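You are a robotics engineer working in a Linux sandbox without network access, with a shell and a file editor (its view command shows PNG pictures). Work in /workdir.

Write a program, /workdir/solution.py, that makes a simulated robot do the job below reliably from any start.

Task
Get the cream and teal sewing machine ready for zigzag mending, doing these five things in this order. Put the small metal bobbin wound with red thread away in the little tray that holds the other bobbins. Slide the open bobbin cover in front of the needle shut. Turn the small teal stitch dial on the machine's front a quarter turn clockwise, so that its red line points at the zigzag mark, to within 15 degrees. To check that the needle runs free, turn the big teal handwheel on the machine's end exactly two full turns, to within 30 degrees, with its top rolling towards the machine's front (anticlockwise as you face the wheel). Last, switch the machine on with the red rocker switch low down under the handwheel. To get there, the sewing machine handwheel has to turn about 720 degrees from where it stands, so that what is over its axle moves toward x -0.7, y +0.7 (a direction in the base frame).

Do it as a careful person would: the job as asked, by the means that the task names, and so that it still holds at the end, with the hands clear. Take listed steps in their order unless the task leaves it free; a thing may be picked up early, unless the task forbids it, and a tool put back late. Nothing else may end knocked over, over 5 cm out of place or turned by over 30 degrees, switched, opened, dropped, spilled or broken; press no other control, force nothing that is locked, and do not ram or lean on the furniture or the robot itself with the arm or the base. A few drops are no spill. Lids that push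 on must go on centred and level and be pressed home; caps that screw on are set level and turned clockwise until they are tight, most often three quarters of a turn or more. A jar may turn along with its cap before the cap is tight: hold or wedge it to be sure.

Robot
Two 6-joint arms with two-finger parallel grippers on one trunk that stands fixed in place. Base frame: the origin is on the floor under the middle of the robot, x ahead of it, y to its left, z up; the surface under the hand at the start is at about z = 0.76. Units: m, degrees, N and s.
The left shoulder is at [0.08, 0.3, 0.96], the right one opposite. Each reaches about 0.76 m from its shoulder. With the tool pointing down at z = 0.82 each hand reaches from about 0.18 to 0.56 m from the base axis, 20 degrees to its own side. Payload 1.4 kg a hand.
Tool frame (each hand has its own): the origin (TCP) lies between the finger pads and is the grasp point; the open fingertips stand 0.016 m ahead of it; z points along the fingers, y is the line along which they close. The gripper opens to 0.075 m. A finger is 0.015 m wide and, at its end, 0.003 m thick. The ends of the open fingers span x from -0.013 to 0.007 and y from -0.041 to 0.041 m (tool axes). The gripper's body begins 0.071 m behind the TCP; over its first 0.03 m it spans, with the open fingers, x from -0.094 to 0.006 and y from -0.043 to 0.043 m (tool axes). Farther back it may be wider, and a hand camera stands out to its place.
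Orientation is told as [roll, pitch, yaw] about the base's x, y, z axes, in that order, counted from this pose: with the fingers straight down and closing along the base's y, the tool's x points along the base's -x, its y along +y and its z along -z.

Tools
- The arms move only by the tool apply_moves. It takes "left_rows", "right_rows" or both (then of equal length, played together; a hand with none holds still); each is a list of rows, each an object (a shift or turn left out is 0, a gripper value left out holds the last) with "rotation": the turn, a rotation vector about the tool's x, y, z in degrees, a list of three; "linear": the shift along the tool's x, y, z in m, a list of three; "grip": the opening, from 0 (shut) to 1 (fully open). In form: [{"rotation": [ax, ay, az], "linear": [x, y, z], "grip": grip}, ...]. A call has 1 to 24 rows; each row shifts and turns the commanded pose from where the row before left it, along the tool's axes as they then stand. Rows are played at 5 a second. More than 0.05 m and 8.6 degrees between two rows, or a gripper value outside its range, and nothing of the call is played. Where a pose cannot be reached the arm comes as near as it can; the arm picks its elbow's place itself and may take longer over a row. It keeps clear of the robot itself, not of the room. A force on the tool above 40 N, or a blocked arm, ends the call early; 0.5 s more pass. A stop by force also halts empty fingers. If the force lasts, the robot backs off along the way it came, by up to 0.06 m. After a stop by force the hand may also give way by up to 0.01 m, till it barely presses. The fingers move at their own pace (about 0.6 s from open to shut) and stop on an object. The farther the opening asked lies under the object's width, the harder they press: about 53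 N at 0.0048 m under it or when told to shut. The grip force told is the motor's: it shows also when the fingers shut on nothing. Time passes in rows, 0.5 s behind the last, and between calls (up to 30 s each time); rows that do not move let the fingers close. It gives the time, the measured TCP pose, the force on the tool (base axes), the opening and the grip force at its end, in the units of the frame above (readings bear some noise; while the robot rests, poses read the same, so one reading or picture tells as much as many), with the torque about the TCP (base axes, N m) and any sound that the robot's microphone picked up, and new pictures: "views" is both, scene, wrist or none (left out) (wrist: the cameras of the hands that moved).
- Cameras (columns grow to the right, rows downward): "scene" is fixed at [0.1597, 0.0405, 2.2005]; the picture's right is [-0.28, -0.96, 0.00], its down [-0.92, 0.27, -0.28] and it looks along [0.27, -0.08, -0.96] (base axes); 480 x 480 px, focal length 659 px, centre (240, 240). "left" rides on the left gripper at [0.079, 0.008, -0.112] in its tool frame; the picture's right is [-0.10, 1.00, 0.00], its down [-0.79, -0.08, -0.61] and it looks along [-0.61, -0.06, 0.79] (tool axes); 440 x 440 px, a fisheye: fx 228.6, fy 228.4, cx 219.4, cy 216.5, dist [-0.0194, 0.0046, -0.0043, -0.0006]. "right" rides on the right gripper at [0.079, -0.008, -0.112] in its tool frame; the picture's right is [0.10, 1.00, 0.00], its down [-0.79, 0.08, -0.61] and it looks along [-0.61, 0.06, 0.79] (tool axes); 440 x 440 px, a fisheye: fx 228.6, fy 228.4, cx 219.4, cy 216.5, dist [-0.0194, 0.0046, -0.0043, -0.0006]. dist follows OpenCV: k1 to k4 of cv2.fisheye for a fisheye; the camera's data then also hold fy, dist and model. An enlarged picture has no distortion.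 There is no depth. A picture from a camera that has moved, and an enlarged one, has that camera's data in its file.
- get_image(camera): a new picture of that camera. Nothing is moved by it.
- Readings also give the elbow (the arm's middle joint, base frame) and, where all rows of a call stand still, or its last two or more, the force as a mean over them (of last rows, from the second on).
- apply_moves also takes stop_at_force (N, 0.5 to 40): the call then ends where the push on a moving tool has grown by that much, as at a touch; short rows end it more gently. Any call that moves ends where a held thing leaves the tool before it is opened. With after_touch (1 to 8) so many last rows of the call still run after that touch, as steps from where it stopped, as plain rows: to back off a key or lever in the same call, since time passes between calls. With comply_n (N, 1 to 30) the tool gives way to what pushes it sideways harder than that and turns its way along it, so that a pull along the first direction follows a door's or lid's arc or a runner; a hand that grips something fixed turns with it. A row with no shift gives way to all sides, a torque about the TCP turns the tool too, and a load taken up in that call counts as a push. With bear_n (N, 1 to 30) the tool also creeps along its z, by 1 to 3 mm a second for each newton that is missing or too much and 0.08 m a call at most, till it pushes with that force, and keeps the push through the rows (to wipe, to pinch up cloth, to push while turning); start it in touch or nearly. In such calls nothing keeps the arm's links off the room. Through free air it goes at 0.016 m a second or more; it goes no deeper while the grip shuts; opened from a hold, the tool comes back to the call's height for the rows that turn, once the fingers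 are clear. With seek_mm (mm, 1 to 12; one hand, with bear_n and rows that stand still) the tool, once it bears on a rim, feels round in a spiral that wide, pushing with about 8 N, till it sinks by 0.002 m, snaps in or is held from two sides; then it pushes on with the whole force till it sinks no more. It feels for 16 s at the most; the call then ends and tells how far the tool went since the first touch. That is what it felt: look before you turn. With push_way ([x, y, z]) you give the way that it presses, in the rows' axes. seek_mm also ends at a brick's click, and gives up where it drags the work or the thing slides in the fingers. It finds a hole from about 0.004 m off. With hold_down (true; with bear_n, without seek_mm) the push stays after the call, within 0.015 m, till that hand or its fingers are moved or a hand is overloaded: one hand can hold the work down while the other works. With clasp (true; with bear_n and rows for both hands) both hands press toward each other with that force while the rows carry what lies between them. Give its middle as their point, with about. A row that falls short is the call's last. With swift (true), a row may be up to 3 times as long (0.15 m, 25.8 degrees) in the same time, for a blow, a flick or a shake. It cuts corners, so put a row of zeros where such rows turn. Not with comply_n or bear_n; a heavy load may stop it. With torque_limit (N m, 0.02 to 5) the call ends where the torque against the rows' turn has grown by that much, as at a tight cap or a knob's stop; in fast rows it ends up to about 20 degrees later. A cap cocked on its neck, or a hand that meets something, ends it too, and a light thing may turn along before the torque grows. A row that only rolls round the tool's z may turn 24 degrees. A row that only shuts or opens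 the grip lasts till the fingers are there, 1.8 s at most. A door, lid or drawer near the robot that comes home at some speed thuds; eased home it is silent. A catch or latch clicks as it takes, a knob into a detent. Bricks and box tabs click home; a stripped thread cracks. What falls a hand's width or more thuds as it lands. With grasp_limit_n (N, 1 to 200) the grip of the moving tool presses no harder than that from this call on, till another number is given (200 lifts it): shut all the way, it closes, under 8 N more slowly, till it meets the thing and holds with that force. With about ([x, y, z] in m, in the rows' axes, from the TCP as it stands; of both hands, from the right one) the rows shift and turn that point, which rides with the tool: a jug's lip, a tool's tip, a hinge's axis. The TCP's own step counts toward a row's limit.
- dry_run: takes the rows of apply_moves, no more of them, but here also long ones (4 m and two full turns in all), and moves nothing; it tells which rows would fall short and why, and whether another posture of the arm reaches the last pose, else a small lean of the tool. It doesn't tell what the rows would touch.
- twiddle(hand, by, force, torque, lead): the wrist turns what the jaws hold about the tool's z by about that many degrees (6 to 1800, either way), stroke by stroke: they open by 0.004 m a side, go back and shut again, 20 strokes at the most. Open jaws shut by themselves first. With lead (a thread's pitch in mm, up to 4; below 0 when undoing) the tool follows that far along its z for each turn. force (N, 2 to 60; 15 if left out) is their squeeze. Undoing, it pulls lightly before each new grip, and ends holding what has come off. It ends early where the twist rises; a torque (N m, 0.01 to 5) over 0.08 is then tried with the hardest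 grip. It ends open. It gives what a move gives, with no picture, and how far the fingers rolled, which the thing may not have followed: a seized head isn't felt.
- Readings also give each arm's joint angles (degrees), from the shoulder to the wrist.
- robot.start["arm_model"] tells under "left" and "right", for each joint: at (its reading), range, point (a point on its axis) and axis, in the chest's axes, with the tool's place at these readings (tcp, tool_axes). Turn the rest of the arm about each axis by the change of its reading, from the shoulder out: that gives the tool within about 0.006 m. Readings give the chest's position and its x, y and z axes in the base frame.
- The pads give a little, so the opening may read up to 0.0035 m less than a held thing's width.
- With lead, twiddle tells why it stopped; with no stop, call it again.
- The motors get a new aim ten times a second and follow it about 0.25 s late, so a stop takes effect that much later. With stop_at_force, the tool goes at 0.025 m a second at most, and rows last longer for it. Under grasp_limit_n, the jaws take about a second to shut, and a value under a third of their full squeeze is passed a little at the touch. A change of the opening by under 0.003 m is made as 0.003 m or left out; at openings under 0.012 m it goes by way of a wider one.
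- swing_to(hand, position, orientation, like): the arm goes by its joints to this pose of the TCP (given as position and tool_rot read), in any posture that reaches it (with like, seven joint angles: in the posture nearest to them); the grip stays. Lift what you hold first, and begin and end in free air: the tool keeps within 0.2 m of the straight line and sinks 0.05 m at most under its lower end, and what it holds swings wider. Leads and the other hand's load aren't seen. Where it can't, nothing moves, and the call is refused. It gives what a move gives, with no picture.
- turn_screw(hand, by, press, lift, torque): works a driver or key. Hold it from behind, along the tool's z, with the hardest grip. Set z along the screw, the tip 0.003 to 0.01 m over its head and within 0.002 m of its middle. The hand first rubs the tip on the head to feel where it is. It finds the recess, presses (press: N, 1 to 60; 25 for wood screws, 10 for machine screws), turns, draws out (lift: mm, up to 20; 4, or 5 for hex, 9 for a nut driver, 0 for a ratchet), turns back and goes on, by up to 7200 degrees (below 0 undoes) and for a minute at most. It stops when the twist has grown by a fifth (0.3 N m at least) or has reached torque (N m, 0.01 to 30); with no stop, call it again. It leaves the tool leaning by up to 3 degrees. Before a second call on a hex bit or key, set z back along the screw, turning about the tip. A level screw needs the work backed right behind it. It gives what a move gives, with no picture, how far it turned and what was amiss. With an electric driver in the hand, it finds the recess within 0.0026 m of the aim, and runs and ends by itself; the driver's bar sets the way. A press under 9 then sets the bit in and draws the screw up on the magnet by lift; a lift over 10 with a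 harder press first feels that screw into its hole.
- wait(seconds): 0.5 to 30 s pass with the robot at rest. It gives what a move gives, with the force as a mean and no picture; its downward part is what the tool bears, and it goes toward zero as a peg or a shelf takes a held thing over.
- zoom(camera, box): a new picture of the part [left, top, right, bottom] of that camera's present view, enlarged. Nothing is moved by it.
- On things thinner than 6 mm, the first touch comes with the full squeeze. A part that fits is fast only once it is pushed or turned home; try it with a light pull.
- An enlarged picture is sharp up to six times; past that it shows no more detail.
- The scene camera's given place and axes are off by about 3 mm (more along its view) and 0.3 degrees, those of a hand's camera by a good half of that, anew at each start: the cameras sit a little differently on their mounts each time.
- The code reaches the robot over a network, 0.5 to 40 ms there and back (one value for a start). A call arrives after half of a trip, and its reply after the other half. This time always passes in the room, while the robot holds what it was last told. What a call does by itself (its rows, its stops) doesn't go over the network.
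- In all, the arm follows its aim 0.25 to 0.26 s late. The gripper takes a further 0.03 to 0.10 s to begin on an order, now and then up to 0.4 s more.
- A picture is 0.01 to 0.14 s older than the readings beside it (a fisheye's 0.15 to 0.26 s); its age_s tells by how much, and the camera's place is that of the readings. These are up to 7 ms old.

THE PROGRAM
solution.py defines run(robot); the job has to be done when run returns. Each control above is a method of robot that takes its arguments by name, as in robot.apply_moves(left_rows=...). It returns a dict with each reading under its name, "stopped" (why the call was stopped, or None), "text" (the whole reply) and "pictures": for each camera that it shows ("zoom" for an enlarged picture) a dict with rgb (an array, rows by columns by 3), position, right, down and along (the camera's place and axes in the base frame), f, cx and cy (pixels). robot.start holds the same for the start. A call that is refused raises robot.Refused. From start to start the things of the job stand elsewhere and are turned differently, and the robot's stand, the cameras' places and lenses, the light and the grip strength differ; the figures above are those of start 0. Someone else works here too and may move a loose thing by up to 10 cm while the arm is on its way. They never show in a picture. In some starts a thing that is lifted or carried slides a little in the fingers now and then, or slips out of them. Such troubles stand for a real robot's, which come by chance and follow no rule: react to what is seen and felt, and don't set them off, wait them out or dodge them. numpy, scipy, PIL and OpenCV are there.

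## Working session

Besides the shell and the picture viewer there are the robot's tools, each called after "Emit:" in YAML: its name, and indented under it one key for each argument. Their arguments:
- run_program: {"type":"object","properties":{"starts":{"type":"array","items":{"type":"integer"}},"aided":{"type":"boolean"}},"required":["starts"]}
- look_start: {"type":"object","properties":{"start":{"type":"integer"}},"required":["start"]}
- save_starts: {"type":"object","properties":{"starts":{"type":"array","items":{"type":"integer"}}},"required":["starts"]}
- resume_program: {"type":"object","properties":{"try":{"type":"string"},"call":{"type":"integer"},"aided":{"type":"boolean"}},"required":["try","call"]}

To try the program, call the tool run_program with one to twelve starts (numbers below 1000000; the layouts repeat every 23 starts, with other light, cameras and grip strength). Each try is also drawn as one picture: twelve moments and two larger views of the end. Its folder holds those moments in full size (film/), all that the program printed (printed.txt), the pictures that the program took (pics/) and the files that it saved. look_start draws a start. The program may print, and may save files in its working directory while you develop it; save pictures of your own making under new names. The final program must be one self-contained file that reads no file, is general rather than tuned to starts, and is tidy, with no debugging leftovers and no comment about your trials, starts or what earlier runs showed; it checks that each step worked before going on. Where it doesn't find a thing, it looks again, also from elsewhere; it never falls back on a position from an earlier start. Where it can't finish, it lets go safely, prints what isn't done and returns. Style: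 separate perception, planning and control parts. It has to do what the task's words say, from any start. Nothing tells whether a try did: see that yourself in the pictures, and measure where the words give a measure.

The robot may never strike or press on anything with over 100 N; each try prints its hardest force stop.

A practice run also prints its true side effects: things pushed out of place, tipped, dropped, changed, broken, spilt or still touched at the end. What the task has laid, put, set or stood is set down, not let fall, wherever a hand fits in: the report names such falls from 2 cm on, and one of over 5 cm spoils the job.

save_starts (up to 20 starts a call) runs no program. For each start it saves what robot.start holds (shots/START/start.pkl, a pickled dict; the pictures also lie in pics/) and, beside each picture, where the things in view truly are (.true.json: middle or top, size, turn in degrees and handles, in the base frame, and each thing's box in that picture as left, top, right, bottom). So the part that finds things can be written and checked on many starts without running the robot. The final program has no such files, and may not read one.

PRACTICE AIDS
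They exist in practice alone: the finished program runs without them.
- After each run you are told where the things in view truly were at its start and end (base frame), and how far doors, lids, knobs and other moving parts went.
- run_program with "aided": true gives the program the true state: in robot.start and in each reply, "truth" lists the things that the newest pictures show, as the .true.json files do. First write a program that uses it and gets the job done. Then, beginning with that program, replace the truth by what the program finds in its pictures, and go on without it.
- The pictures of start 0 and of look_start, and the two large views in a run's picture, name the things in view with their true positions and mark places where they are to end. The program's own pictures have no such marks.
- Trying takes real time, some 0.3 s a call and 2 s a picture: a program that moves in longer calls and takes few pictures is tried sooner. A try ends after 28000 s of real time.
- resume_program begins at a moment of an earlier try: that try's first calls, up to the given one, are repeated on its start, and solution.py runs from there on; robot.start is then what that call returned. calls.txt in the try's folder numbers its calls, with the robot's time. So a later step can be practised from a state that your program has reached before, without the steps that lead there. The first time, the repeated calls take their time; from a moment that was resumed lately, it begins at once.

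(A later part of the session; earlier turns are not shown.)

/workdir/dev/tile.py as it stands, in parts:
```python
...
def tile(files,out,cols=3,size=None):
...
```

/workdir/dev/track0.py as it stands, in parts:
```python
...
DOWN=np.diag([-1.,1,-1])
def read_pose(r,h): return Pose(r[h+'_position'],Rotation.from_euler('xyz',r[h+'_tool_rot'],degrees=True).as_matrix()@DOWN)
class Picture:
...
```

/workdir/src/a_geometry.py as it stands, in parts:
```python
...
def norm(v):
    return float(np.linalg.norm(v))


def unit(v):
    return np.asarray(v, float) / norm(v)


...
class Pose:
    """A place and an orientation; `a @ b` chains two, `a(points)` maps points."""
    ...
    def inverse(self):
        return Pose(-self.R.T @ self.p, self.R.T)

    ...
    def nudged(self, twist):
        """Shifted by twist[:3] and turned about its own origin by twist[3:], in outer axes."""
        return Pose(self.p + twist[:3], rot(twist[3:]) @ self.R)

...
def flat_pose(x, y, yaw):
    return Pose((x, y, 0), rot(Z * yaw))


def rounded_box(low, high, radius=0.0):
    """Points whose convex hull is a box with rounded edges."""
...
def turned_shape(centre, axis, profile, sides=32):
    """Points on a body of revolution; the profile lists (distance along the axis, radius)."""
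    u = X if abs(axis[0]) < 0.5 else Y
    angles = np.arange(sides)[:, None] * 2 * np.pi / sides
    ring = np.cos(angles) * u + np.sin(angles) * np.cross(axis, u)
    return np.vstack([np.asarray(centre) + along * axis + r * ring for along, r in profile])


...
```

View /workdir/view/a.png

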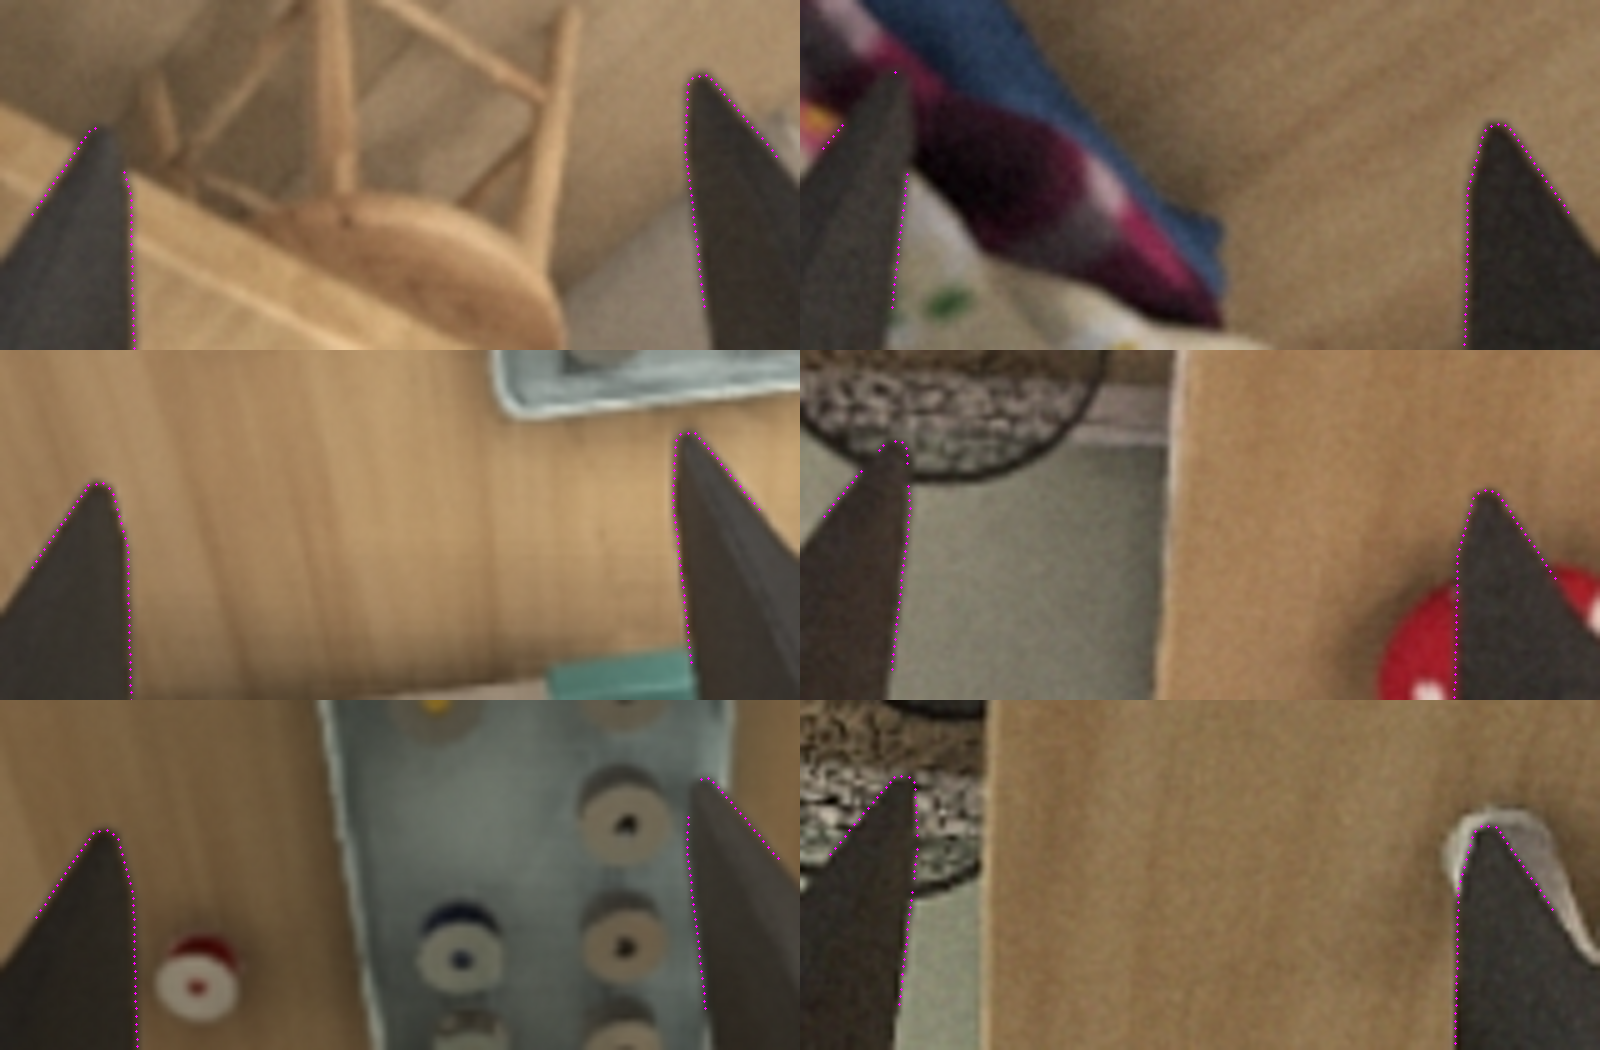

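```bash
cd /workdir; cat > src/b_models.py <<'E'
# --------------------------------------------------------------------------------------
# Models of the things of the job
# --------------------------------------------------------------------------------------

DESK = 0.76


def tint(rgb):
    """Green against red: teal is well above 0, cream near 0, wood below, red far below."""
    return (rgb[..., 1] - rgb[..., 0]) / (rgb[..., 1] + rgb[..., 0] + 10)


def darkness(rgb):
    return -np.log(np.maximum(rgb.max(axis=-1), 0) + 8)


@dataclass(eq=False)
class Part:
    """A convex shape whose outline shows as a step of `contrast` in a colour cue."""
    name: str
    points: np.ndarray
    contrast: float
    inside: tuple = (-np.inf, np.inf)
    landmark: bool = False
    cue: object = tint


@dataclass(eq=False)
class Thing:
    """A rigid body; `slack` is how unsure its pose is along and about x, y and z."""
    parts: list
    pose: Pose = field(default_factory=Pose)
    slack: tuple = (0,) * 6
    blockers: tuple = ()


TEAL, RED = (0.08, 1.0), (-1.0, -0.25)

WHEEL_FACE = vec(0, -0.022, 1.0)
DIAL_FACE = vec(-0.0897, 0.057, 0.96)
DIAL_WIDTH = 0.037
SWITCH_FACE = vec(-0.02, -0.0073, 0.805)
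SWITCH_SIZE = (0.0172, 0.0288)
SWITCH_ROCK = 7.0
TAB_SHUT = vec(-0.110, 0.34, 0.834)
COVER_TRAVEL = 0.042
TRAY_HALF = vec(0.075, 0.045)
TRAY_INNER_HALF = vec(0.070, 0.040)
TRAY_FLOOR, TRAY_RIM = DESK + 0.004, DESK + 0.0125
BOBBIN_RADIUS, BOBBIN_HEIGHT = 0.0104, 0.012

MACHINE_BOXES = {
    "bed": ((-0.095, 0.0, DESK), (0.095, 0.42, 0.838)),
    "pillar": ((-0.071, 0.0, 0.83), (0.071, 0.116, 1.052)),
    "arm": ((-0.056, 0.1, 0.97), (0.059, 0.305, 1.052)),
    "head": ((-0.061, 0.296, 0.91), (0.059, 0.39, 1.052)),
    "top": ((-0.068, 0.098, 1.0), (0.036, 0.33, 1.072)),
    "wheel": ((-0.033, -0.022, 0.967), (0.033, 0.0, 1.033)),
    "dial": ((-0.09, 0.039, 0.942), (-0.07, 0.075, 0.978)),
    "cover": ((-0.152, 0.318, 0.828), (-0.09, 0.362, 0.842)),
}


def make_machine():
    wheel = turned_shape((0, 0, 1.0), Y, [(-0.0012, 0.0356), (-0.0185, 0.0356), (-0.022, 0.032)])
    dial = turned_shape((0, 0.057, 0.96), X,
                        [(-0.0705, 0.0187), (-0.0874, 0.0187), (-0.0897, 0.0164)])
    ring = turned_shape((0.0147, 0.119, 0), Z, [(1.0503, 0.0205), (1.071, 0.0205)])
    button = turned_shape((0, 0.338, 0.95), X, [(-0.056, 0.0085), (-0.0606, 0.0085)])
    head = rounded_box((-0.056, 0.2956, 0.9107), (0.059, 0.381, 1.0516), 0.0198)
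    slider = rounded_box((-0.0673, 0.226, 1.0038), (-0.055, 0.238, 1.0182), 0.0015)
    display = rounded_box((-0.0709, 0.0322, 0.8742), (-0.0708, 0.082, 0.8962))
    blockers = [(np.add(low, 0.004), np.subtract(high, 0.004))
                for low, high in (MACHINE_BOXES[name] for name in ("bed", "pillar", "arm"))]
    return Thing([Part("wheel", wheel, 0.25, TEAL, True), Part("dial", dial, 0.25, TEAL, True),
                  Part("head", head, 0.2, TEAL, True), Part("ring", ring, 0.25, TEAL),
                  Part("slider", slider, 0.2), Part("button", button, -0.25),
                  Part("display", display, 0.06)], blockers=tuple(blockers))


def make_cover(opening):
    tab = rounded_box(TAB_SHUT + (0, -0.015, -0.006), TAB_SHUT + (0.0133, 0.015, 0.006), 0.002)
    return Thing([Part("tab", tab, 0.2, TEAL, True)], Pose(-X * opening))


def make_switch(rock):
    """The rocker; its top stands out when `rock` is positive, which is off."""
    width, height = np.divide(SWITCH_SIZE, 2)
    face = rounded_box((-width, 0, -height), (width, 0.004, height), 0.0015) @ rot(X * rock).T
    root = rounded_box((-width, 0, -height), (width, 0.004, height), 0.0015) * (1, 0, 1)
    points = np.vstack([face, root - Y * SWITCH_FACE[1]])
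    return Thing([Part("switch", points + SWITCH_FACE, -0.4, RED, True)])


def make_tray(pose):
    corner, points = 0.0086, []
    for z, inset in ((TRAY_RIM, 0.0015), (TRAY_RIM - 0.0015, 0), (DESK + 0.0005, 0.0021)):
        for signs in itertools.product((-1, 1), repeat=2):
            for a in np.linspace(0, np.pi / 2, 5):
                edge = TRAY_HALF + 0.0002 - corner + (corner - inset) * vec(np.cos(a), np.sin(a))
                points.append([*(edge * signs), z])
    return Thing([Part("tray", np.array(points), 0.14, (-0.07, 0.2), True)], pose)


def make_bobbin(pose):
    """The red bobbin; its pose is that of its middle, with z along its axle."""
    top = BOBBIN_HEIGHT / 2

    def disc(*profile):
        return turned_shape((0, 0, 0), Z, profile, 16)

    return Thing([Part("flange", disc((top, BOBBIN_RADIUS)), 0.1, (-0.22, 0.1)),
                  Part("thread", disc((0.0007 - top, 0.0098), (top - 0.001, 0.0098)), -0.3, RED),
                  Part("hole", disc((top, 0.003)), -0.25)], pose)


def finger_points(gap, side):
    """The last three centimetres of one finger, in tool axes."""
    profile = [(0.0041, 0.016, 0.0025), (0.0067, 0.0134, 0.0025), (-0.0058, 0.016, 0.0025),
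               (0.0044, -0.014, 0.0094), (-0.031, -0.014, 0.0094)]
    return np.array([(x, side * (gap / 2 + y), z)
                     for x, z, thickness in profile for y in (0.0003, thickness)])


def hand_hulls(gap):
    """Convex shapes that together cover the hand, in tool axes."""
    profile = [(-0.009, 0.0165, 0.004), (0.007, 0.0165, 0.004),
               (0.007, -0.06, 0.022), (-0.08, -0.06, 0.022)]
    fingers = [np.array([(x, side * (gap / 2 + y), z) for x, z, thickness in profile
                         for y in (0, thickness)]) for side in (-1, 1)]
    half = max(0.043, gap / 2 + 0.024)
    return fingers + [rounded_box((-0.094, -half, -0.095), (0.008, half, -0.06)),
                      rounded_box((-0.075, -0.032, -0.2), (-0.012, 0.032, -0.09))]


E
cat > src/c_perception.py <<'E'
# --------------------------------------------------------------------------------------
# Perception
# --------------------------------------------------------------------------------------

class Picture:
    """A picture with its lens. `mount` is the camera's pose on whatever carries it."""

    def __init__(self, data, carrier=None):
        self.rgb = np.asarray(data["rgb"], np.float32)
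        self.size = self.rgb.shape[0]
        axes = np.array([data["right"], data["down"], data["along"]]).T
        pose = Pose(data["position"], Rotation.from_matrix(axes).as_matrix())
        self.mount = pose if carrier is None else carrier.inverse @ pose
        self.focal = vec(data["f"], data.get("fy", data["f"]))
        self.centre = vec(data["cx"], data["cy"])
        self.dist = data["dist"] if data.get("model") == "fisheye" else None
        self.free = np.zeros((self.size, self.size), np.uint8)
        self.free[3:-3, 3:-3] = 1
        if self.dist is not None:
            rows, columns = np.indices(self.free.shape)
            self.free[np.hypot(columns - self.centre[0], rows - self.centre[1])
                      > 1.01 * self.focal[0]] = 0

    def _bend(self, angle):
        return angle * (1 + sum(k * angle ** (2 * i + 2) for i, k in enumerate(self.dist)))

    def project(self, points):
        """Pixels of points given in the camera's axes."""
        if self.dist is None:
            return self.centre + self.focal * points[..., :2] / np.maximum(points[..., 2:], 1e-3)
        radius = np.linalg.norm(points[..., :2], axis=-1, keepdims=True) + 1e-12
        angle = np.minimum(np.arctan2(radius, points[..., 2:]), 1.5)
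        return self.centre + self.focal * points[..., :2] / radius * self._bend(angle)

    def ray(self, pixel):
        plane = (pixel - self.centre) / self.focal
        if self.dist is None:
            return unit([*plane, 1])
        angles = np.linspace(0, 1.4, 200)
        angle = np.interp(norm(plane), self._bend(angles), angles)
        return vec(*(plane / (norm(plane) + 1e-12) * math.sin(angle)), math.cos(angle))

    def sample(self, pixels, image=None):
        grid = (np.clip(pixels, -9, self.size + 9) - 0.5).astype(np.float32)
        return cv2.remap(self.rgb if image is None else image, grid[..., 0], grid[..., 1],
                         cv2.INTER_LINEAR, borderMode=cv2.BORDER_REPLICATE)

    def shows(self, pixels):
        index = np.clip(pixels, 0, self.size - 1).astype(int)
        return self.free[index[..., 1], index[..., 0]] > 0

    def hide_hand(self, gap):
        """Marks the pixels that the camera's own hand covers."""
        covered = np.zeros_like(self.free)
        share = np.linspace(0, 1, 6)[:, None, None, None]
        for hull in hand_hulls(gap):
            points = (hull[:, None] * share + hull[None] * (1 - share)).reshape(-1, 3)
            points = self.mount.inverse(points)
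            pixels = np.clip(self.project(points[points[:, 2] > 0.005]), -3000, 3000)
            cv2.fillConvexPoly(covered, cv2.convexHull(pixels.astype(np.int32)), 1)
        self.free[cv2.dilate(covered, np.ones((5, 5), np.uint8)) > 0] = 0

    def colours_at(self, carrier, points):
        """Colours of a 2-D array of points, and which of them are in view."""
        pixels = self.project((carrier @ self.mount).inverse(points))
        return self.sample(pixels), self.shows(pixels)

    def box_round(self, carrier, point, half):
        """A square of the picture round a point, for enlarging."""
        pixel = self.project((carrier @ self.mount).inverse(point))
        left, top = (np.clip(pixel, half, self.size - half) - half).astype(int).tolist()
        return [left, top, left + 2 * half, top + 2 * half]


def level_grid(low, high, z, step):
    """Points on a level plane, indexed by x and y."""
    x, y = np.meshgrid(*(np.arange(a, b, step) for a, b in zip(low, high)), indexing="ij")
    return np.dstack([x, y, np.full_like(x, z)])


def outline(points, picture, spacing, most=48):
    """Samples on the outline of a convex shape: their places, pixels and outward normals."""
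    towards = unit(points.mean(axis=0))
    depth = points @ towards
    if depth.min() < 0.01 or towards[2] < 0.2:
        return None
    across = unit(np.cross(towards, Y if abs(towards[1]) < 0.9 else X))
    plane = np.c_[points @ across, points @ np.cross(towards, across)] / depth[:, None]
    start = points[cv2.convexHull((plane * 1000).astype(np.float32), returnPoints=False)[:, 0]]
    side = np.roll(start, -1, axis=0) - start
    corners = picture.project(start)
    lengths = np.linalg.norm(np.roll(corners, -1, axis=0) - corners, axis=1)
    run = np.r_[0, np.cumsum(lengths)]
    count = int(min(most, run[-1] / spacing))
    if count < 6:
        return None
    at = (np.arange(count) + 0.5) * run[-1] / count
    k = np.searchsorted(run, at) - 1
    places = start[k] + side[k] * ((at - run[k]) / lengths[k])[:, None]
    pixels = picture.project(places)
    tangents = picture.project(places + 0.01 * side[k]) - pixels
    normals = tangents[:, ::-1] * (1, -1) / (np.linalg.norm(tangents, axis=1)[:, None] + 1e-12)
    return places, pixels, normals * np.sign(np.sum((pixels - corners.mean(axis=0)) * normals))


def blocked(points, eye, boxes):
    """Which points a box hides from the eye."""
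    hidden = np.zeros(len(points), bool)
    way = eye - points
    way[np.abs(way) < 1e-9] = 1e-9
    for low, high in boxes:
        a, b = (low - points) / way, (high - points) / way
        enter, leave = np.minimum(a, b).max(axis=1), np.maximum(a, b).min(axis=1)
        hidden |= np.maximum(enter, 0) < np.minimum(leave, 1)
    return hidden


def edge_strength(part, inner, outer):
    """How well cue values on both sides of an edge match the part, about 0 to 1."""
    return (inner - outer) / part.contrast * ((inner > part.inside[0]) & (inner < part.inside[1]))


def find_edges(picture, part, pixels, normals, reach):
    """Offsets along the normals to the part's edge, and where one was found."""
    step, width = 0.5, 5
    half = int(reach / step) + width + 1
    offsets = np.arange(-half, half + 1) * step
    lines = pixels[:, None] + normals[:, None] * offsets[:, None]
    beside = (normals[:, ::-1] * (1, -1))[:, None]
    colours = sum(picture.sample(lines + beside * k) for k in (-1, 0, 1)) / 3
    sums = np.c_[np.zeros(len(pixels)), np.cumsum(part.cue(colours), axis=1)]
    k = np.arange(width, 2 * half - width + 1)
    strength = edge_strength(part, (sums[:, k] - sums[:, k - width]) / width,
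                             (sums[:, k + width + 1] - sums[:, k + 1]) / width)
    merit = np.minimum(strength, 1) + 0.15 * np.clip(strength, 0, 3)
    best = np.argmax(merit - 0.3 * (offsets[k] / reach) ** 2, axis=1)
    rows = np.arange(len(pixels))
    window = colours[rows[:, None], k[best][:, None] + np.arange(-width, width + 1)]
    inner, outer = window[:, :2].mean(axis=1), window[:, -2:].mean(axis=1)
    span = (inner - outer)[:, None]
    share = np.sum((window - outer[:, None]) * span, axis=-1) / (np.sum(span ** 2, axis=-1) + 1e-6)
    fine = (np.clip(share, 0, 1).sum(axis=1) - width - 0.5) * step
    return offsets[k[best]] + fine, strength[rows, best] > 0.45


@dataclass
class Match:
    """Outline points of a part, in its thing's frame, and where a picture shows them."""
    picture: Picture
    thing: Thing
    part: Part
    points: np.ndarray
    pixels: np.ndarray
    normals: np.ndarray
    weights: np.ndarray
    sought: int = 0


class Fit:
    """Moves a camera's carrier and some things, within their slack, until outlines match."""

    def __init__(self, pictures, carrier, things):
        self.pictures, self.carrier, self.things = pictures, carrier, things
        self.bodies = [carrier] + things
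        slack = np.concatenate([body.slack for body in self.bodies]).astype(float)
        self.spread = np.diag(slack)[:, slack > 0]
        self.state = np.zeros(self.spread.shape[1])
        self.covariance = np.eye(len(self.state))
        self.matches = []

    def poses(self, state=None):
        twists = (self.spread @ (self.state if state is None else state)).reshape(-1, 6)
        return {body: body.pose.nudged(twist) if twist.any() else body.pose
                for body, twist in zip(self.bodies, twists)}

    def pose(self, body):
        return self.poses()[body]

    def _outlines(self, picture, spacing=3.0):
        poses = self.poses()
        camera = poses[self.carrier] @ picture.mount
        for thing in self.things:
            to_camera = camera.inverse @ poses[thing]
            for part in thing.parts:
                found = outline(to_camera(part.points), picture, spacing)
                if found is None:
                    continue
                places, pixels, normals = found
                seen = picture.shows(pixels)
                for other in self.things:
                    if other.blockers:
                        eye = poses[other].inverse @ camera
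                        seen &= ~blocked(eye(places), eye.p, other.blockers)
                if seen.sum() >= 5:
                    blur = picture.focal[0] * 0.0003 / np.linalg.norm(places[seen], axis=1)
                    yield Match(picture, thing, part, to_camera.inverse(places[seen]), pixels[seen],
                                normals[seen], 1 / np.hypot(0.3, blur), int(seen.sum()))

    def _landmarks(self, reach):
        """Matches that slide whole landmark outlines over the first picture."""
        picture, groups = self.pictures[0], []
        cue = cv2.GaussianBlur(tint(picture.rgb), (0, 0), 0.8)
        shifts = np.mgrid[-reach:reach + 1, -reach:reach + 1].reshape(2, -1).T
        for m in self._outlines(picture):
            if not m.part.landmark:
                continue
            moved = m.pixels + shifts[:, None]
            strength = edge_strength(m.part, picture.sample(moved - 2.5 * m.normals, cue),
                                     picture.sample(moved + 2.5 * m.normals, cue))
            score = np.clip(strength, -1, 1).mean(axis=1)
            best = np.argmax(score - 0.05 * np.sum(shifts ** 2, axis=1) / reach ** 2)
            if score[best] > 0.3:
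                count = len(m.pixels)
                groups.append([replace(m, pixels=moved[best], normals=np.tile(axis, (count, 1)),
                                       weights=np.full(count, 0.5 / math.sqrt(count)))
                               for axis in np.eye(2)])
        return groups

    def _measure(self, reach):
        self.matches = []
        for picture in self.pictures:
            scale = picture.focal[0] / self.pictures[0].focal[0]
            for m in self._outlines(picture):
                offset, found = find_edges(picture, m.part, m.pixels, m.normals, reach * scale)
                pixels = m.pixels + m.normals * offset[:, None]
                self.matches.append(replace(
                    m, points=m.points[found], pixels=pixels[found], normals=m.normals[found],
                    weights=m.weights[found] / max(1.0, reach / 2)))

    def _misses(self, state):
        poses, misses = self.poses(state), [np.zeros(0)]
        for m in self.matches:
            to_camera = (poses[self.carrier] @ m.picture.mount).inverse @ poses[m.thing]
            gap = m.picture.project(to_camera(m.points)) - m.pixels
            misses.append(np.sum(gap * m.normals, axis=1) * m.weights)
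        return misses

    def _solve(self):
        identity = np.eye(len(self.state))
        for tolerance in (6.0, 3.0, 1.5)[:3 * len(identity)]:
            miss = np.concatenate(self._misses(self.state))
            slope = np.array([np.concatenate(self._misses(self.state + 1e-3 * e)) - miss
                              for e in identity]) / 1e-3
            trust = 1 / (1 + (miss / tolerance) ** 2)
            self.covariance = np.linalg.inv((slope * trust) @ slope.T + identity)
            self.state = self.state - self.covariance @ (slope @ (trust * miss) + self.state)

    def refine(self, reaches=(5, 3, 2)):
        for reach in reaches:
            self._measure(reach)
            self._solve()
        return self

    def search(self, reach):
        """Fits from afar: each landmark in turn leads, and the best outcome is kept."""
        first, outcomes = self.state, []
        for lead in [[]] + self._landmarks(reach):
            self.state, self.matches = first, lead
            self._solve()
            self.matches = sum(self._landmarks(8), lead)
            self._solve()
            self.refine((5, 3))
            outcomes.append((self.merit(), self.state))
        self.state = max(outcomes, key=lambda outcome: outcome[0])[1]
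        return self.refine((3, 2))

    def merit(self):
        miss = np.concatenate(self._misses(self.state))
        return float(np.sum(np.exp(-miss ** 2 / 4)) - 0.5 * self.state @ self.state)

    def support(self, *names):
        """How many outline points of the named parts match, and their share of those in view."""
        counts = [(np.sum(np.abs(miss) < 2.5), m.sought)
                  for m, miss in zip(self.matches, self._misses(self.state)[1:])
                  if m.part.name in names]
        matched, sought = np.sum([(0, 0)] + counts, axis=0)
        return int(matched), matched / max(sought, 1)

    def sees(self, *names, count=12, share=0.45):
        matched, matched_share = self.support(*names)
        return matched >= count and matched_share >= share


def calibrate_mount(picture, gap):
    """The hand camera's true place on the hand, from where it sees the open fingertips."""
    fingers = Thing([Part("finger", finger_points(gap, side), 0.5, cue=darkness)
                     for side in (-1, 1)],
                    blockers=((vec(-0.1, -0.1, -0.02), vec(0.1, 0.1, -0.004)),))
    given, picture.mount = picture.mount, Pose()
    camera = Thing([], given, (0.0015,) * 3 + (0.15,) * 3)
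    fit = FingerFit([picture], camera, [replace(fingers, blockers=())]).refine((7, 5, 3, 2))
    picture.mount = given
    return fit.pose(camera), fit.support("finger")[1]


class FingerFit(Fit):
    """A fit that keeps to the fingers' ends, where their outline is that of the model."""

    def _outlines(self, picture, spacing=1.5):
        for m in super()._outlines(picture, spacing):
            end = (m.points[:, 2] > -0.004) & (m.points[:, 0] > -0.02)
            yield replace(m, points=m.points[end], pixels=m.pixels[end], normals=m.normals[end],
                          weights=m.weights[end], sought=int(end.sum()))


def guess_machine(picture):
    """The machine's rough pose in the base frame, from the teal head and ring on its top."""
    step = 0.006
    grid = level_grid((0.0, -0.9), (1.3, 0.9), 1.055, step)
    colours, seen = picture.colours_at(Pose(), grid)
    teal = ((tint(colours) > 0.1) & seen).astype(np.float32)
    cream = ((np.abs(tint(colours) + 0.04) < 0.07) & (colours.min(axis=-1) > 70) & seen)
    layers = [cv2.GaussianBlur(layer.astype(np.float32), (0, 0), 1.0) for layer in (teal, cream)]
    probes = [(0, x, y, 1) for x in (-0.035, 0.035) for y in (0.32, 0.355)]
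    probes += [(0, 0.0147, 0.119, 4)]
    probes += [(1, x, y, 0.5) for x in (-0.03, 0.03) for y in (0.04, 0.07, 0.17, 0.23, 0.285)]
    best = (-1.0, None)
    for yaw in range(-180, 180, 3):
        score = 0
        for layer, x, y, weight in probes:
            dx, dy, _ = rot(Z * yaw) @ (x, y - 0.2, 0) / step
            score += weight * cv2.warpAffine(layers[layer], np.float32([[1, 0, -dy], [0, 1, -dx]]),
                                             teal.shape[::-1])
        peak = np.unravel_index(np.argmax(score), score.shape)
        if score[peak] > best[0]:
            best = (score[peak], flat_pose(*grid[peak][:2], yaw) @ Pose(-0.2 * Y))
    return best[1]


def locate_machine(pictures, guess):
    """The machine's pose in the base frame, or None if the pictures don't bear it out."""
    machine = replace(make_machine(), pose=guess, slack=(0.02, 0.02, 0, 0, 0, 4))
    fit = Fit(pictures, Thing([], slack=(0, 0, 0.004, 0, 0, 0)), [machine]).search(10)
    good = fit.sees("head", "ring", count=30) and fit.sees("wheel", "dial", "slider", share=0.3)
    return fit.pose(machine) if good else None


def guess_trays(picture, carrier):
    """Likely poses of the tray on the desk in front of the machine, the best first."""
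    step = 0.003
    grid = level_grid((-0.6, -0.35), (-0.04, 0.85), TRAY_RIM - 0.003, step)
    colours, seen = picture.colours_at(carrier, grid)
    bluish = np.clip((tint(colours) + 0.07) / 0.07, 0, 1) * (colours.min(axis=-1) > 45)
    bluish = np.where(seen, bluish * (tint(colours) < 0.18), 0.3).astype(np.float32)
    patch = level_grid((-0.105, -0.105), (0.106, 0.106), 0, step)
    guesses = []
    for yaw in range(-90, 90, 6):
        beyond = np.max(np.abs(patch @ rot(Z * yaw))[..., :2] - TRAY_HALF, axis=-1)
        inner, outer = (beyond < 0) & (beyond > -0.012), (beyond > 0.003) & (beyond < 0.015)
        kernel = (inner / inner.sum() + (beyond < 0) / np.sum(beyond < 0)) / 2 - outer / outer.sum()
        score = cv2.filter2D(bluish, -1, kernel.astype(np.float32))
        peak = np.unravel_index(np.argmax(score), score.shape)
        guesses.append((score[peak], flat_pose(*grid[peak][:2], yaw)))
    distinct = []
    for score, pose in sorted(guesses, key=lambda guess: -guess[0]):
        if score > 0.3 and all(norm(pose.p - other.p) > 0.04 for other in distinct):
            distinct.append(pose)
    return distinct[:3]


def locate_tray(pictures, carrier):
    """The tray's pose, or None."""
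    for guess in guess_trays(pictures[0], carrier):
        tray = replace(make_tray(guess), slack=(0.01, 0.01, 0, 0, 0, 6))
        fit = Fit(pictures, Thing([], carrier, (0, 0, 0.006, 0, 0, 0)), [tray]).refine((6, 4, 3, 2))
        if fit.sees("tray", count=24, share=0.6):
            return fit.pose(tray)
    return None


def bobbins_in_tray(picture, carrier, tray):
    """Middles of the bobbins in the tray, in the tray's frame, from their round tops."""
    step = 0.0005
    grid = level_grid(-TRAY_HALF, TRAY_HALF, TRAY_FLOOR + BOBBIN_HEIGHT, step)
    image = cv2.GaussianBlur(picture.colours_at(carrier, tray(grid))[0], (0, 0), 1.0)
    image = image / np.median(image)

    def ring(radius):
        shifts = turned_shape((0, 0, 0), Z, [(0, radius / step)], 24)
        return np.array([cv2.warpAffine(image, np.float32([[1, 0, -y], [0, 1, -x]]),
                                        image.shape[1::-1]) for x, y, _ in shifts])

    inner, outer = ring(BOBBIN_RADIUS - 0.002), ring(BOBBIN_RADIUS + 0.0015)
    top = inner.mean(axis=0)
    score = (np.minimum(np.linalg.norm(outer - top, axis=-1) / 0.3, 1).mean(axis=0)
             - np.minimum(np.linalg.norm(inner - top, axis=-1) / 0.3, 1).mean(axis=0))
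    score[np.any(np.abs(grid[..., :2]) > TRAY_INNER_HALF - 0.008, axis=-1)] = 0
    middles = []
    while score.max() > 0.3:
        middles.append(grid[np.unravel_index(np.argmax(score), score.shape)][:2])
        score[np.linalg.norm(grid[..., :2] - middles[-1], axis=-1) < 1.8 * BOBBIN_RADIUS] = 0
    return np.reshape(middles, (-1, 2))


def red_spots(picture, carrier, height):
    """Places, at a height, of red patches small enough to belong to the bobbin."""
    camera = carrier @ picture.mount
    red = (tint(cv2.GaussianBlur(picture.rgb, (0, 0), 0.7)) < -0.3) & (picture.free > 0)
    count, _, stats, middles = cv2.connectedComponentsWithStats(red.astype(np.uint8))
    for k in range(1, count):
        ray = camera.R @ picture.ray(middles[k] + 0.5)
        if ray[2] > -0.15:
            continue
        distance = (height - camera.p[2]) / ray[2]
        scale = distance / picture.focal[0]
        if stats[k, 4] * scale ** 2 > 6e-6 and max(stats[k, 2:4]) * scale < 0.034:
            yield camera.p + distance * ray, stats[k, 4] * scale ** 2


E
cat > dev/load.py <<'E'
import glob,pickle,json,sys,time
for f in sorted(glob.glob('/workdir/src/[a-z]_*.py')): exec(compile(open(f).read(),f,'exec'))
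from PIL import Image
np.set_printoptions(precision=4,suppress=True,linewidth=160)
def true_station(T):
    w=[t for t in T if 'handwheel' in t['name']][0]
    ym=unit(-np.array(w['axis']));xm=np.cross(ym,[0,0,1])
    return Pose(np.array(w['pivot'])*[1,1,0],np.array([xm,ym,[0,0,1]]).T)
def draw(fit,k,size=480):
    pic=fit.pictures[k]; z=size/pic.size; im=cv2.resize(pic.rgb*(.75+.25*pic.free[...,None]),(size,size),interpolation=cv2.INTER_CUBIC).clip(0,255).astype(np.uint8)
    for m in fit._outlines(pic):
        for u in m.pixels*z: cv2.circle(im,(int(u[0]*8-4),int(u[1]*8-4)),8,(255,0,255),-1,cv2.LINE_AA,3)
    return im
def sheet(ims,cols,out='view/a.png'):
    ims=list(ims)
    while len(ims)%cols: ims.append(ims[0]*0)
    Image.fromarray(np.vstack([np.hstack(ims[i:i+cols]) for i in range(0,len(ims),cols)])).save(out)
E
cat > dev/t_scene.py <<'E'
exec(open('/workdir/dev/load.py').read())
for s in range(23):
    st=pickle.load(open(f'shots/{s}/start.pkl','rb')); T=true_station(json.load(open(f'shots/{s}/pics/000_scene.true.json'))['things'])
    pic=Picture(st['pictures']['scene']); t=time.time(); g=guess_machine(pic); m=locate_machine([pic],g); t1=time.time()
    tr=locate_tray([pic],m.inverse) if m else None
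    print(s,((g.p-T.p)*1000).round(),round(g.yaw-T.yaw),m and (((m.p-T.p)*1000).round(1),round(m.yaw-T.yaw,2)),tr and (((tr.p-[-.25,.37,0])*1000).round(1),round(tr.yaw,1)),round(t1-t,1),round(time.time()-t1,1))
for d in sorted(glob.glob('runs/006_*')):
    D=pickle.load(open(d+'/log.pkl','rb')); P=[Picture(c) for c in D['log'][0]['pics']]
    m=locate_machine(P[:2],guess_machine(P[0])); tr=locate_tray([P[0],P[6]],m.inverse); print(m.p-D['o'],m.yaw,tr.p,tr.yaw)
    print((bobbins_in_tray(P[6],m.inverse,tr)*1000).round(1).tolist())
    print(D['B'],list(red_spots(P[1],m.inverse,.768)))
E
python3 dev/t_scene.py
```

```text
0 [  8. -13.   0.] 6 (array([ 0.6, -3.4,  0. ]), 0.3) (array([5.8, 7.9, 0. ]), 0.2) 0.6 0.1
1 [ 4. -2.  0.] 0 (array([ 2.9, -1.5,  0. ]), 0.04) (array([-1.5, 17.5,  0. ]), 0.2) 0.6 0.1
2 [15. -5.  0.] 6 (array([ 0.9, -4.2,  0. ]), -0.07) None 0.5 0.1
3 [-6. -3.  0.] 0 (array([-4.6, -3.8,  0. ]), -0.17) (array([-3.7, 10.5,  0. ]), 0.4) 0.5 0.1
4 [ 14. -19.   0.] 6 (array([-4.9, -3.4,  0. ]), 0.18) (array([ 6.9, 13.4,  0. ]), -0.4) 0.6 0.1
5 [ 13. -11.   0.] 3 (array([ 3.1, -4.9,  0. ]), -0.27) (array([-1.1, 13.5,  0. ]), 0.3) 0.6 0.1
6 [  1. -17.   0.] 3 (array([  0.5, -10.1,   0. ]), -0.14) (array([ 5.3, 14.1,  0. ]), 0.0) 0.6 0.1
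7 [18.  8.  0.] 3 (array([4.4, 5.4, 0. ]), 0.13) None 0.6 0.2
8 [ 2. -2.  0.] 0 (array([ 2.5, -0.5,  0. ]), -0.31) (array([ 2. , 11.1,  0. ]), 0.1) 0.6 0.1
9 [14.  6.  0.] 3 (array([1.5, 2.4, 0. ]), -0.36) (array([1.9, 7.7, 0. ]), -0.2) 0.6 0.1
10 [10.  4.  0.] 3 (array([-2.3,  2.4,  0. ]), -0.37) None 0.5 0.1
11 [ 13. -11.   0.] 3 (array([ 2.8, -2.2,  0. ]), -0.07) (array([-3.4, 14.5,  0. ]), 0.1) 0.5 0.1
12 [14.  6.  0.] 3 (array([1.8, 2.3, 0. ]), -0.13) (array([3.7, 7.4, 0. ]), -0.2) 0.5 0.1
13 [10.  2.  0.] 3 (array([-2.8,  0. ,  0. ]), 0.01) (array([2.5, 3.8, 0. ]), -0.4) 0.6 0.1
14 [12. -4.  0.] 3 None None 0.6 0.0
15 [  9. -11.   0.] 6 (array([-2.3,  5.3,  0. ]), 0.38) (array([2.8, 6.7, 0. ]), -0.1) 0.6 0.1
16 [10. -2.  0.] 3 (array([ 2.9, -5.2,  0. ]), 0.55) None 0.6 0.2
17 [  1. -11.   0.] 3 (array([-2.3, -7.8,  0. ]), -0.05) (array([ 6.1, 14.6,  0. ]), 0.5) 0.6 0.1
18 [8. 0. 0.] 3 (array([-1.6,  3.3,  0. ]), 0.05) (array([-0.9, 13.5,  0. ]), -0.3) 0.5 0.1
19 [13. -5.  0.] 3 (array([1.1, 0.7, 0. ]), -0.09) (array([ 4.6, 17.3,  0. ]), 0.2) 0.5 0.1
20 [-2. -8.  0.] 0 (array([-4.8, -5.5,  0. ]), -0.1) None 0.6 0.2
21 [2. 6. 0.] 0 (array([-0.8, -2.3,  0. ]), -0.15) (array([-3.6, 21. ,  0. ]), 0.0) 0.6 0.1
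22 [10.  2.  0.] 3 (array([-1.8,  1.1,  0. ]), -0.19) (array([-1.4, 12.3,  0. ]), 0.3) 0.6 0.2
[-0.0009 -0.0028  0.    ] -0.14663403362490388 [-0.2504  0.3727  0.    ] 0.22024976782391315
[[16.5, -13.0], [-19.0, 27.5], [15.5, 27.5], [-54.5, 27.5], [50.0, -13.0], [49.5, 27.5], [-52.5, -12.5], [59.0, 11.0], [-8.5, 11.5], [24.5, 11.0], [60.5, -30.5], [-44.0, 12.0], [-34.0, -7.5], [-44.0, -29.5], [24.5, -30.0], [-3.0, -7.0]]
[-0.227  0.245  0.766] [(array([-0.2295,  0.2574,  0.768 ]), np.float64(1.1160323666887752e-05)), (array([-0.2269,  0.2438,  0.768 ]), np.float64(7.685263076335668e-05)), (array([-0.0162,  0.0269,  0.768 ]), np.float64(0.00033269019149632164))]Traceback (most recent call last):
  File "/workdir/dev/t_scene.py", line 9, in <module>
    m=locate_machine(P[:2],guess_machine(P[0])); tr=locate_tray([P[0],P[6]],m.inverse); print(m.p-D['o'],m.yaw,tr.p,tr.yaw)
                                                                                                               ^^^^
AttributeError: 'NoneType' object has no attribute 'p'
```

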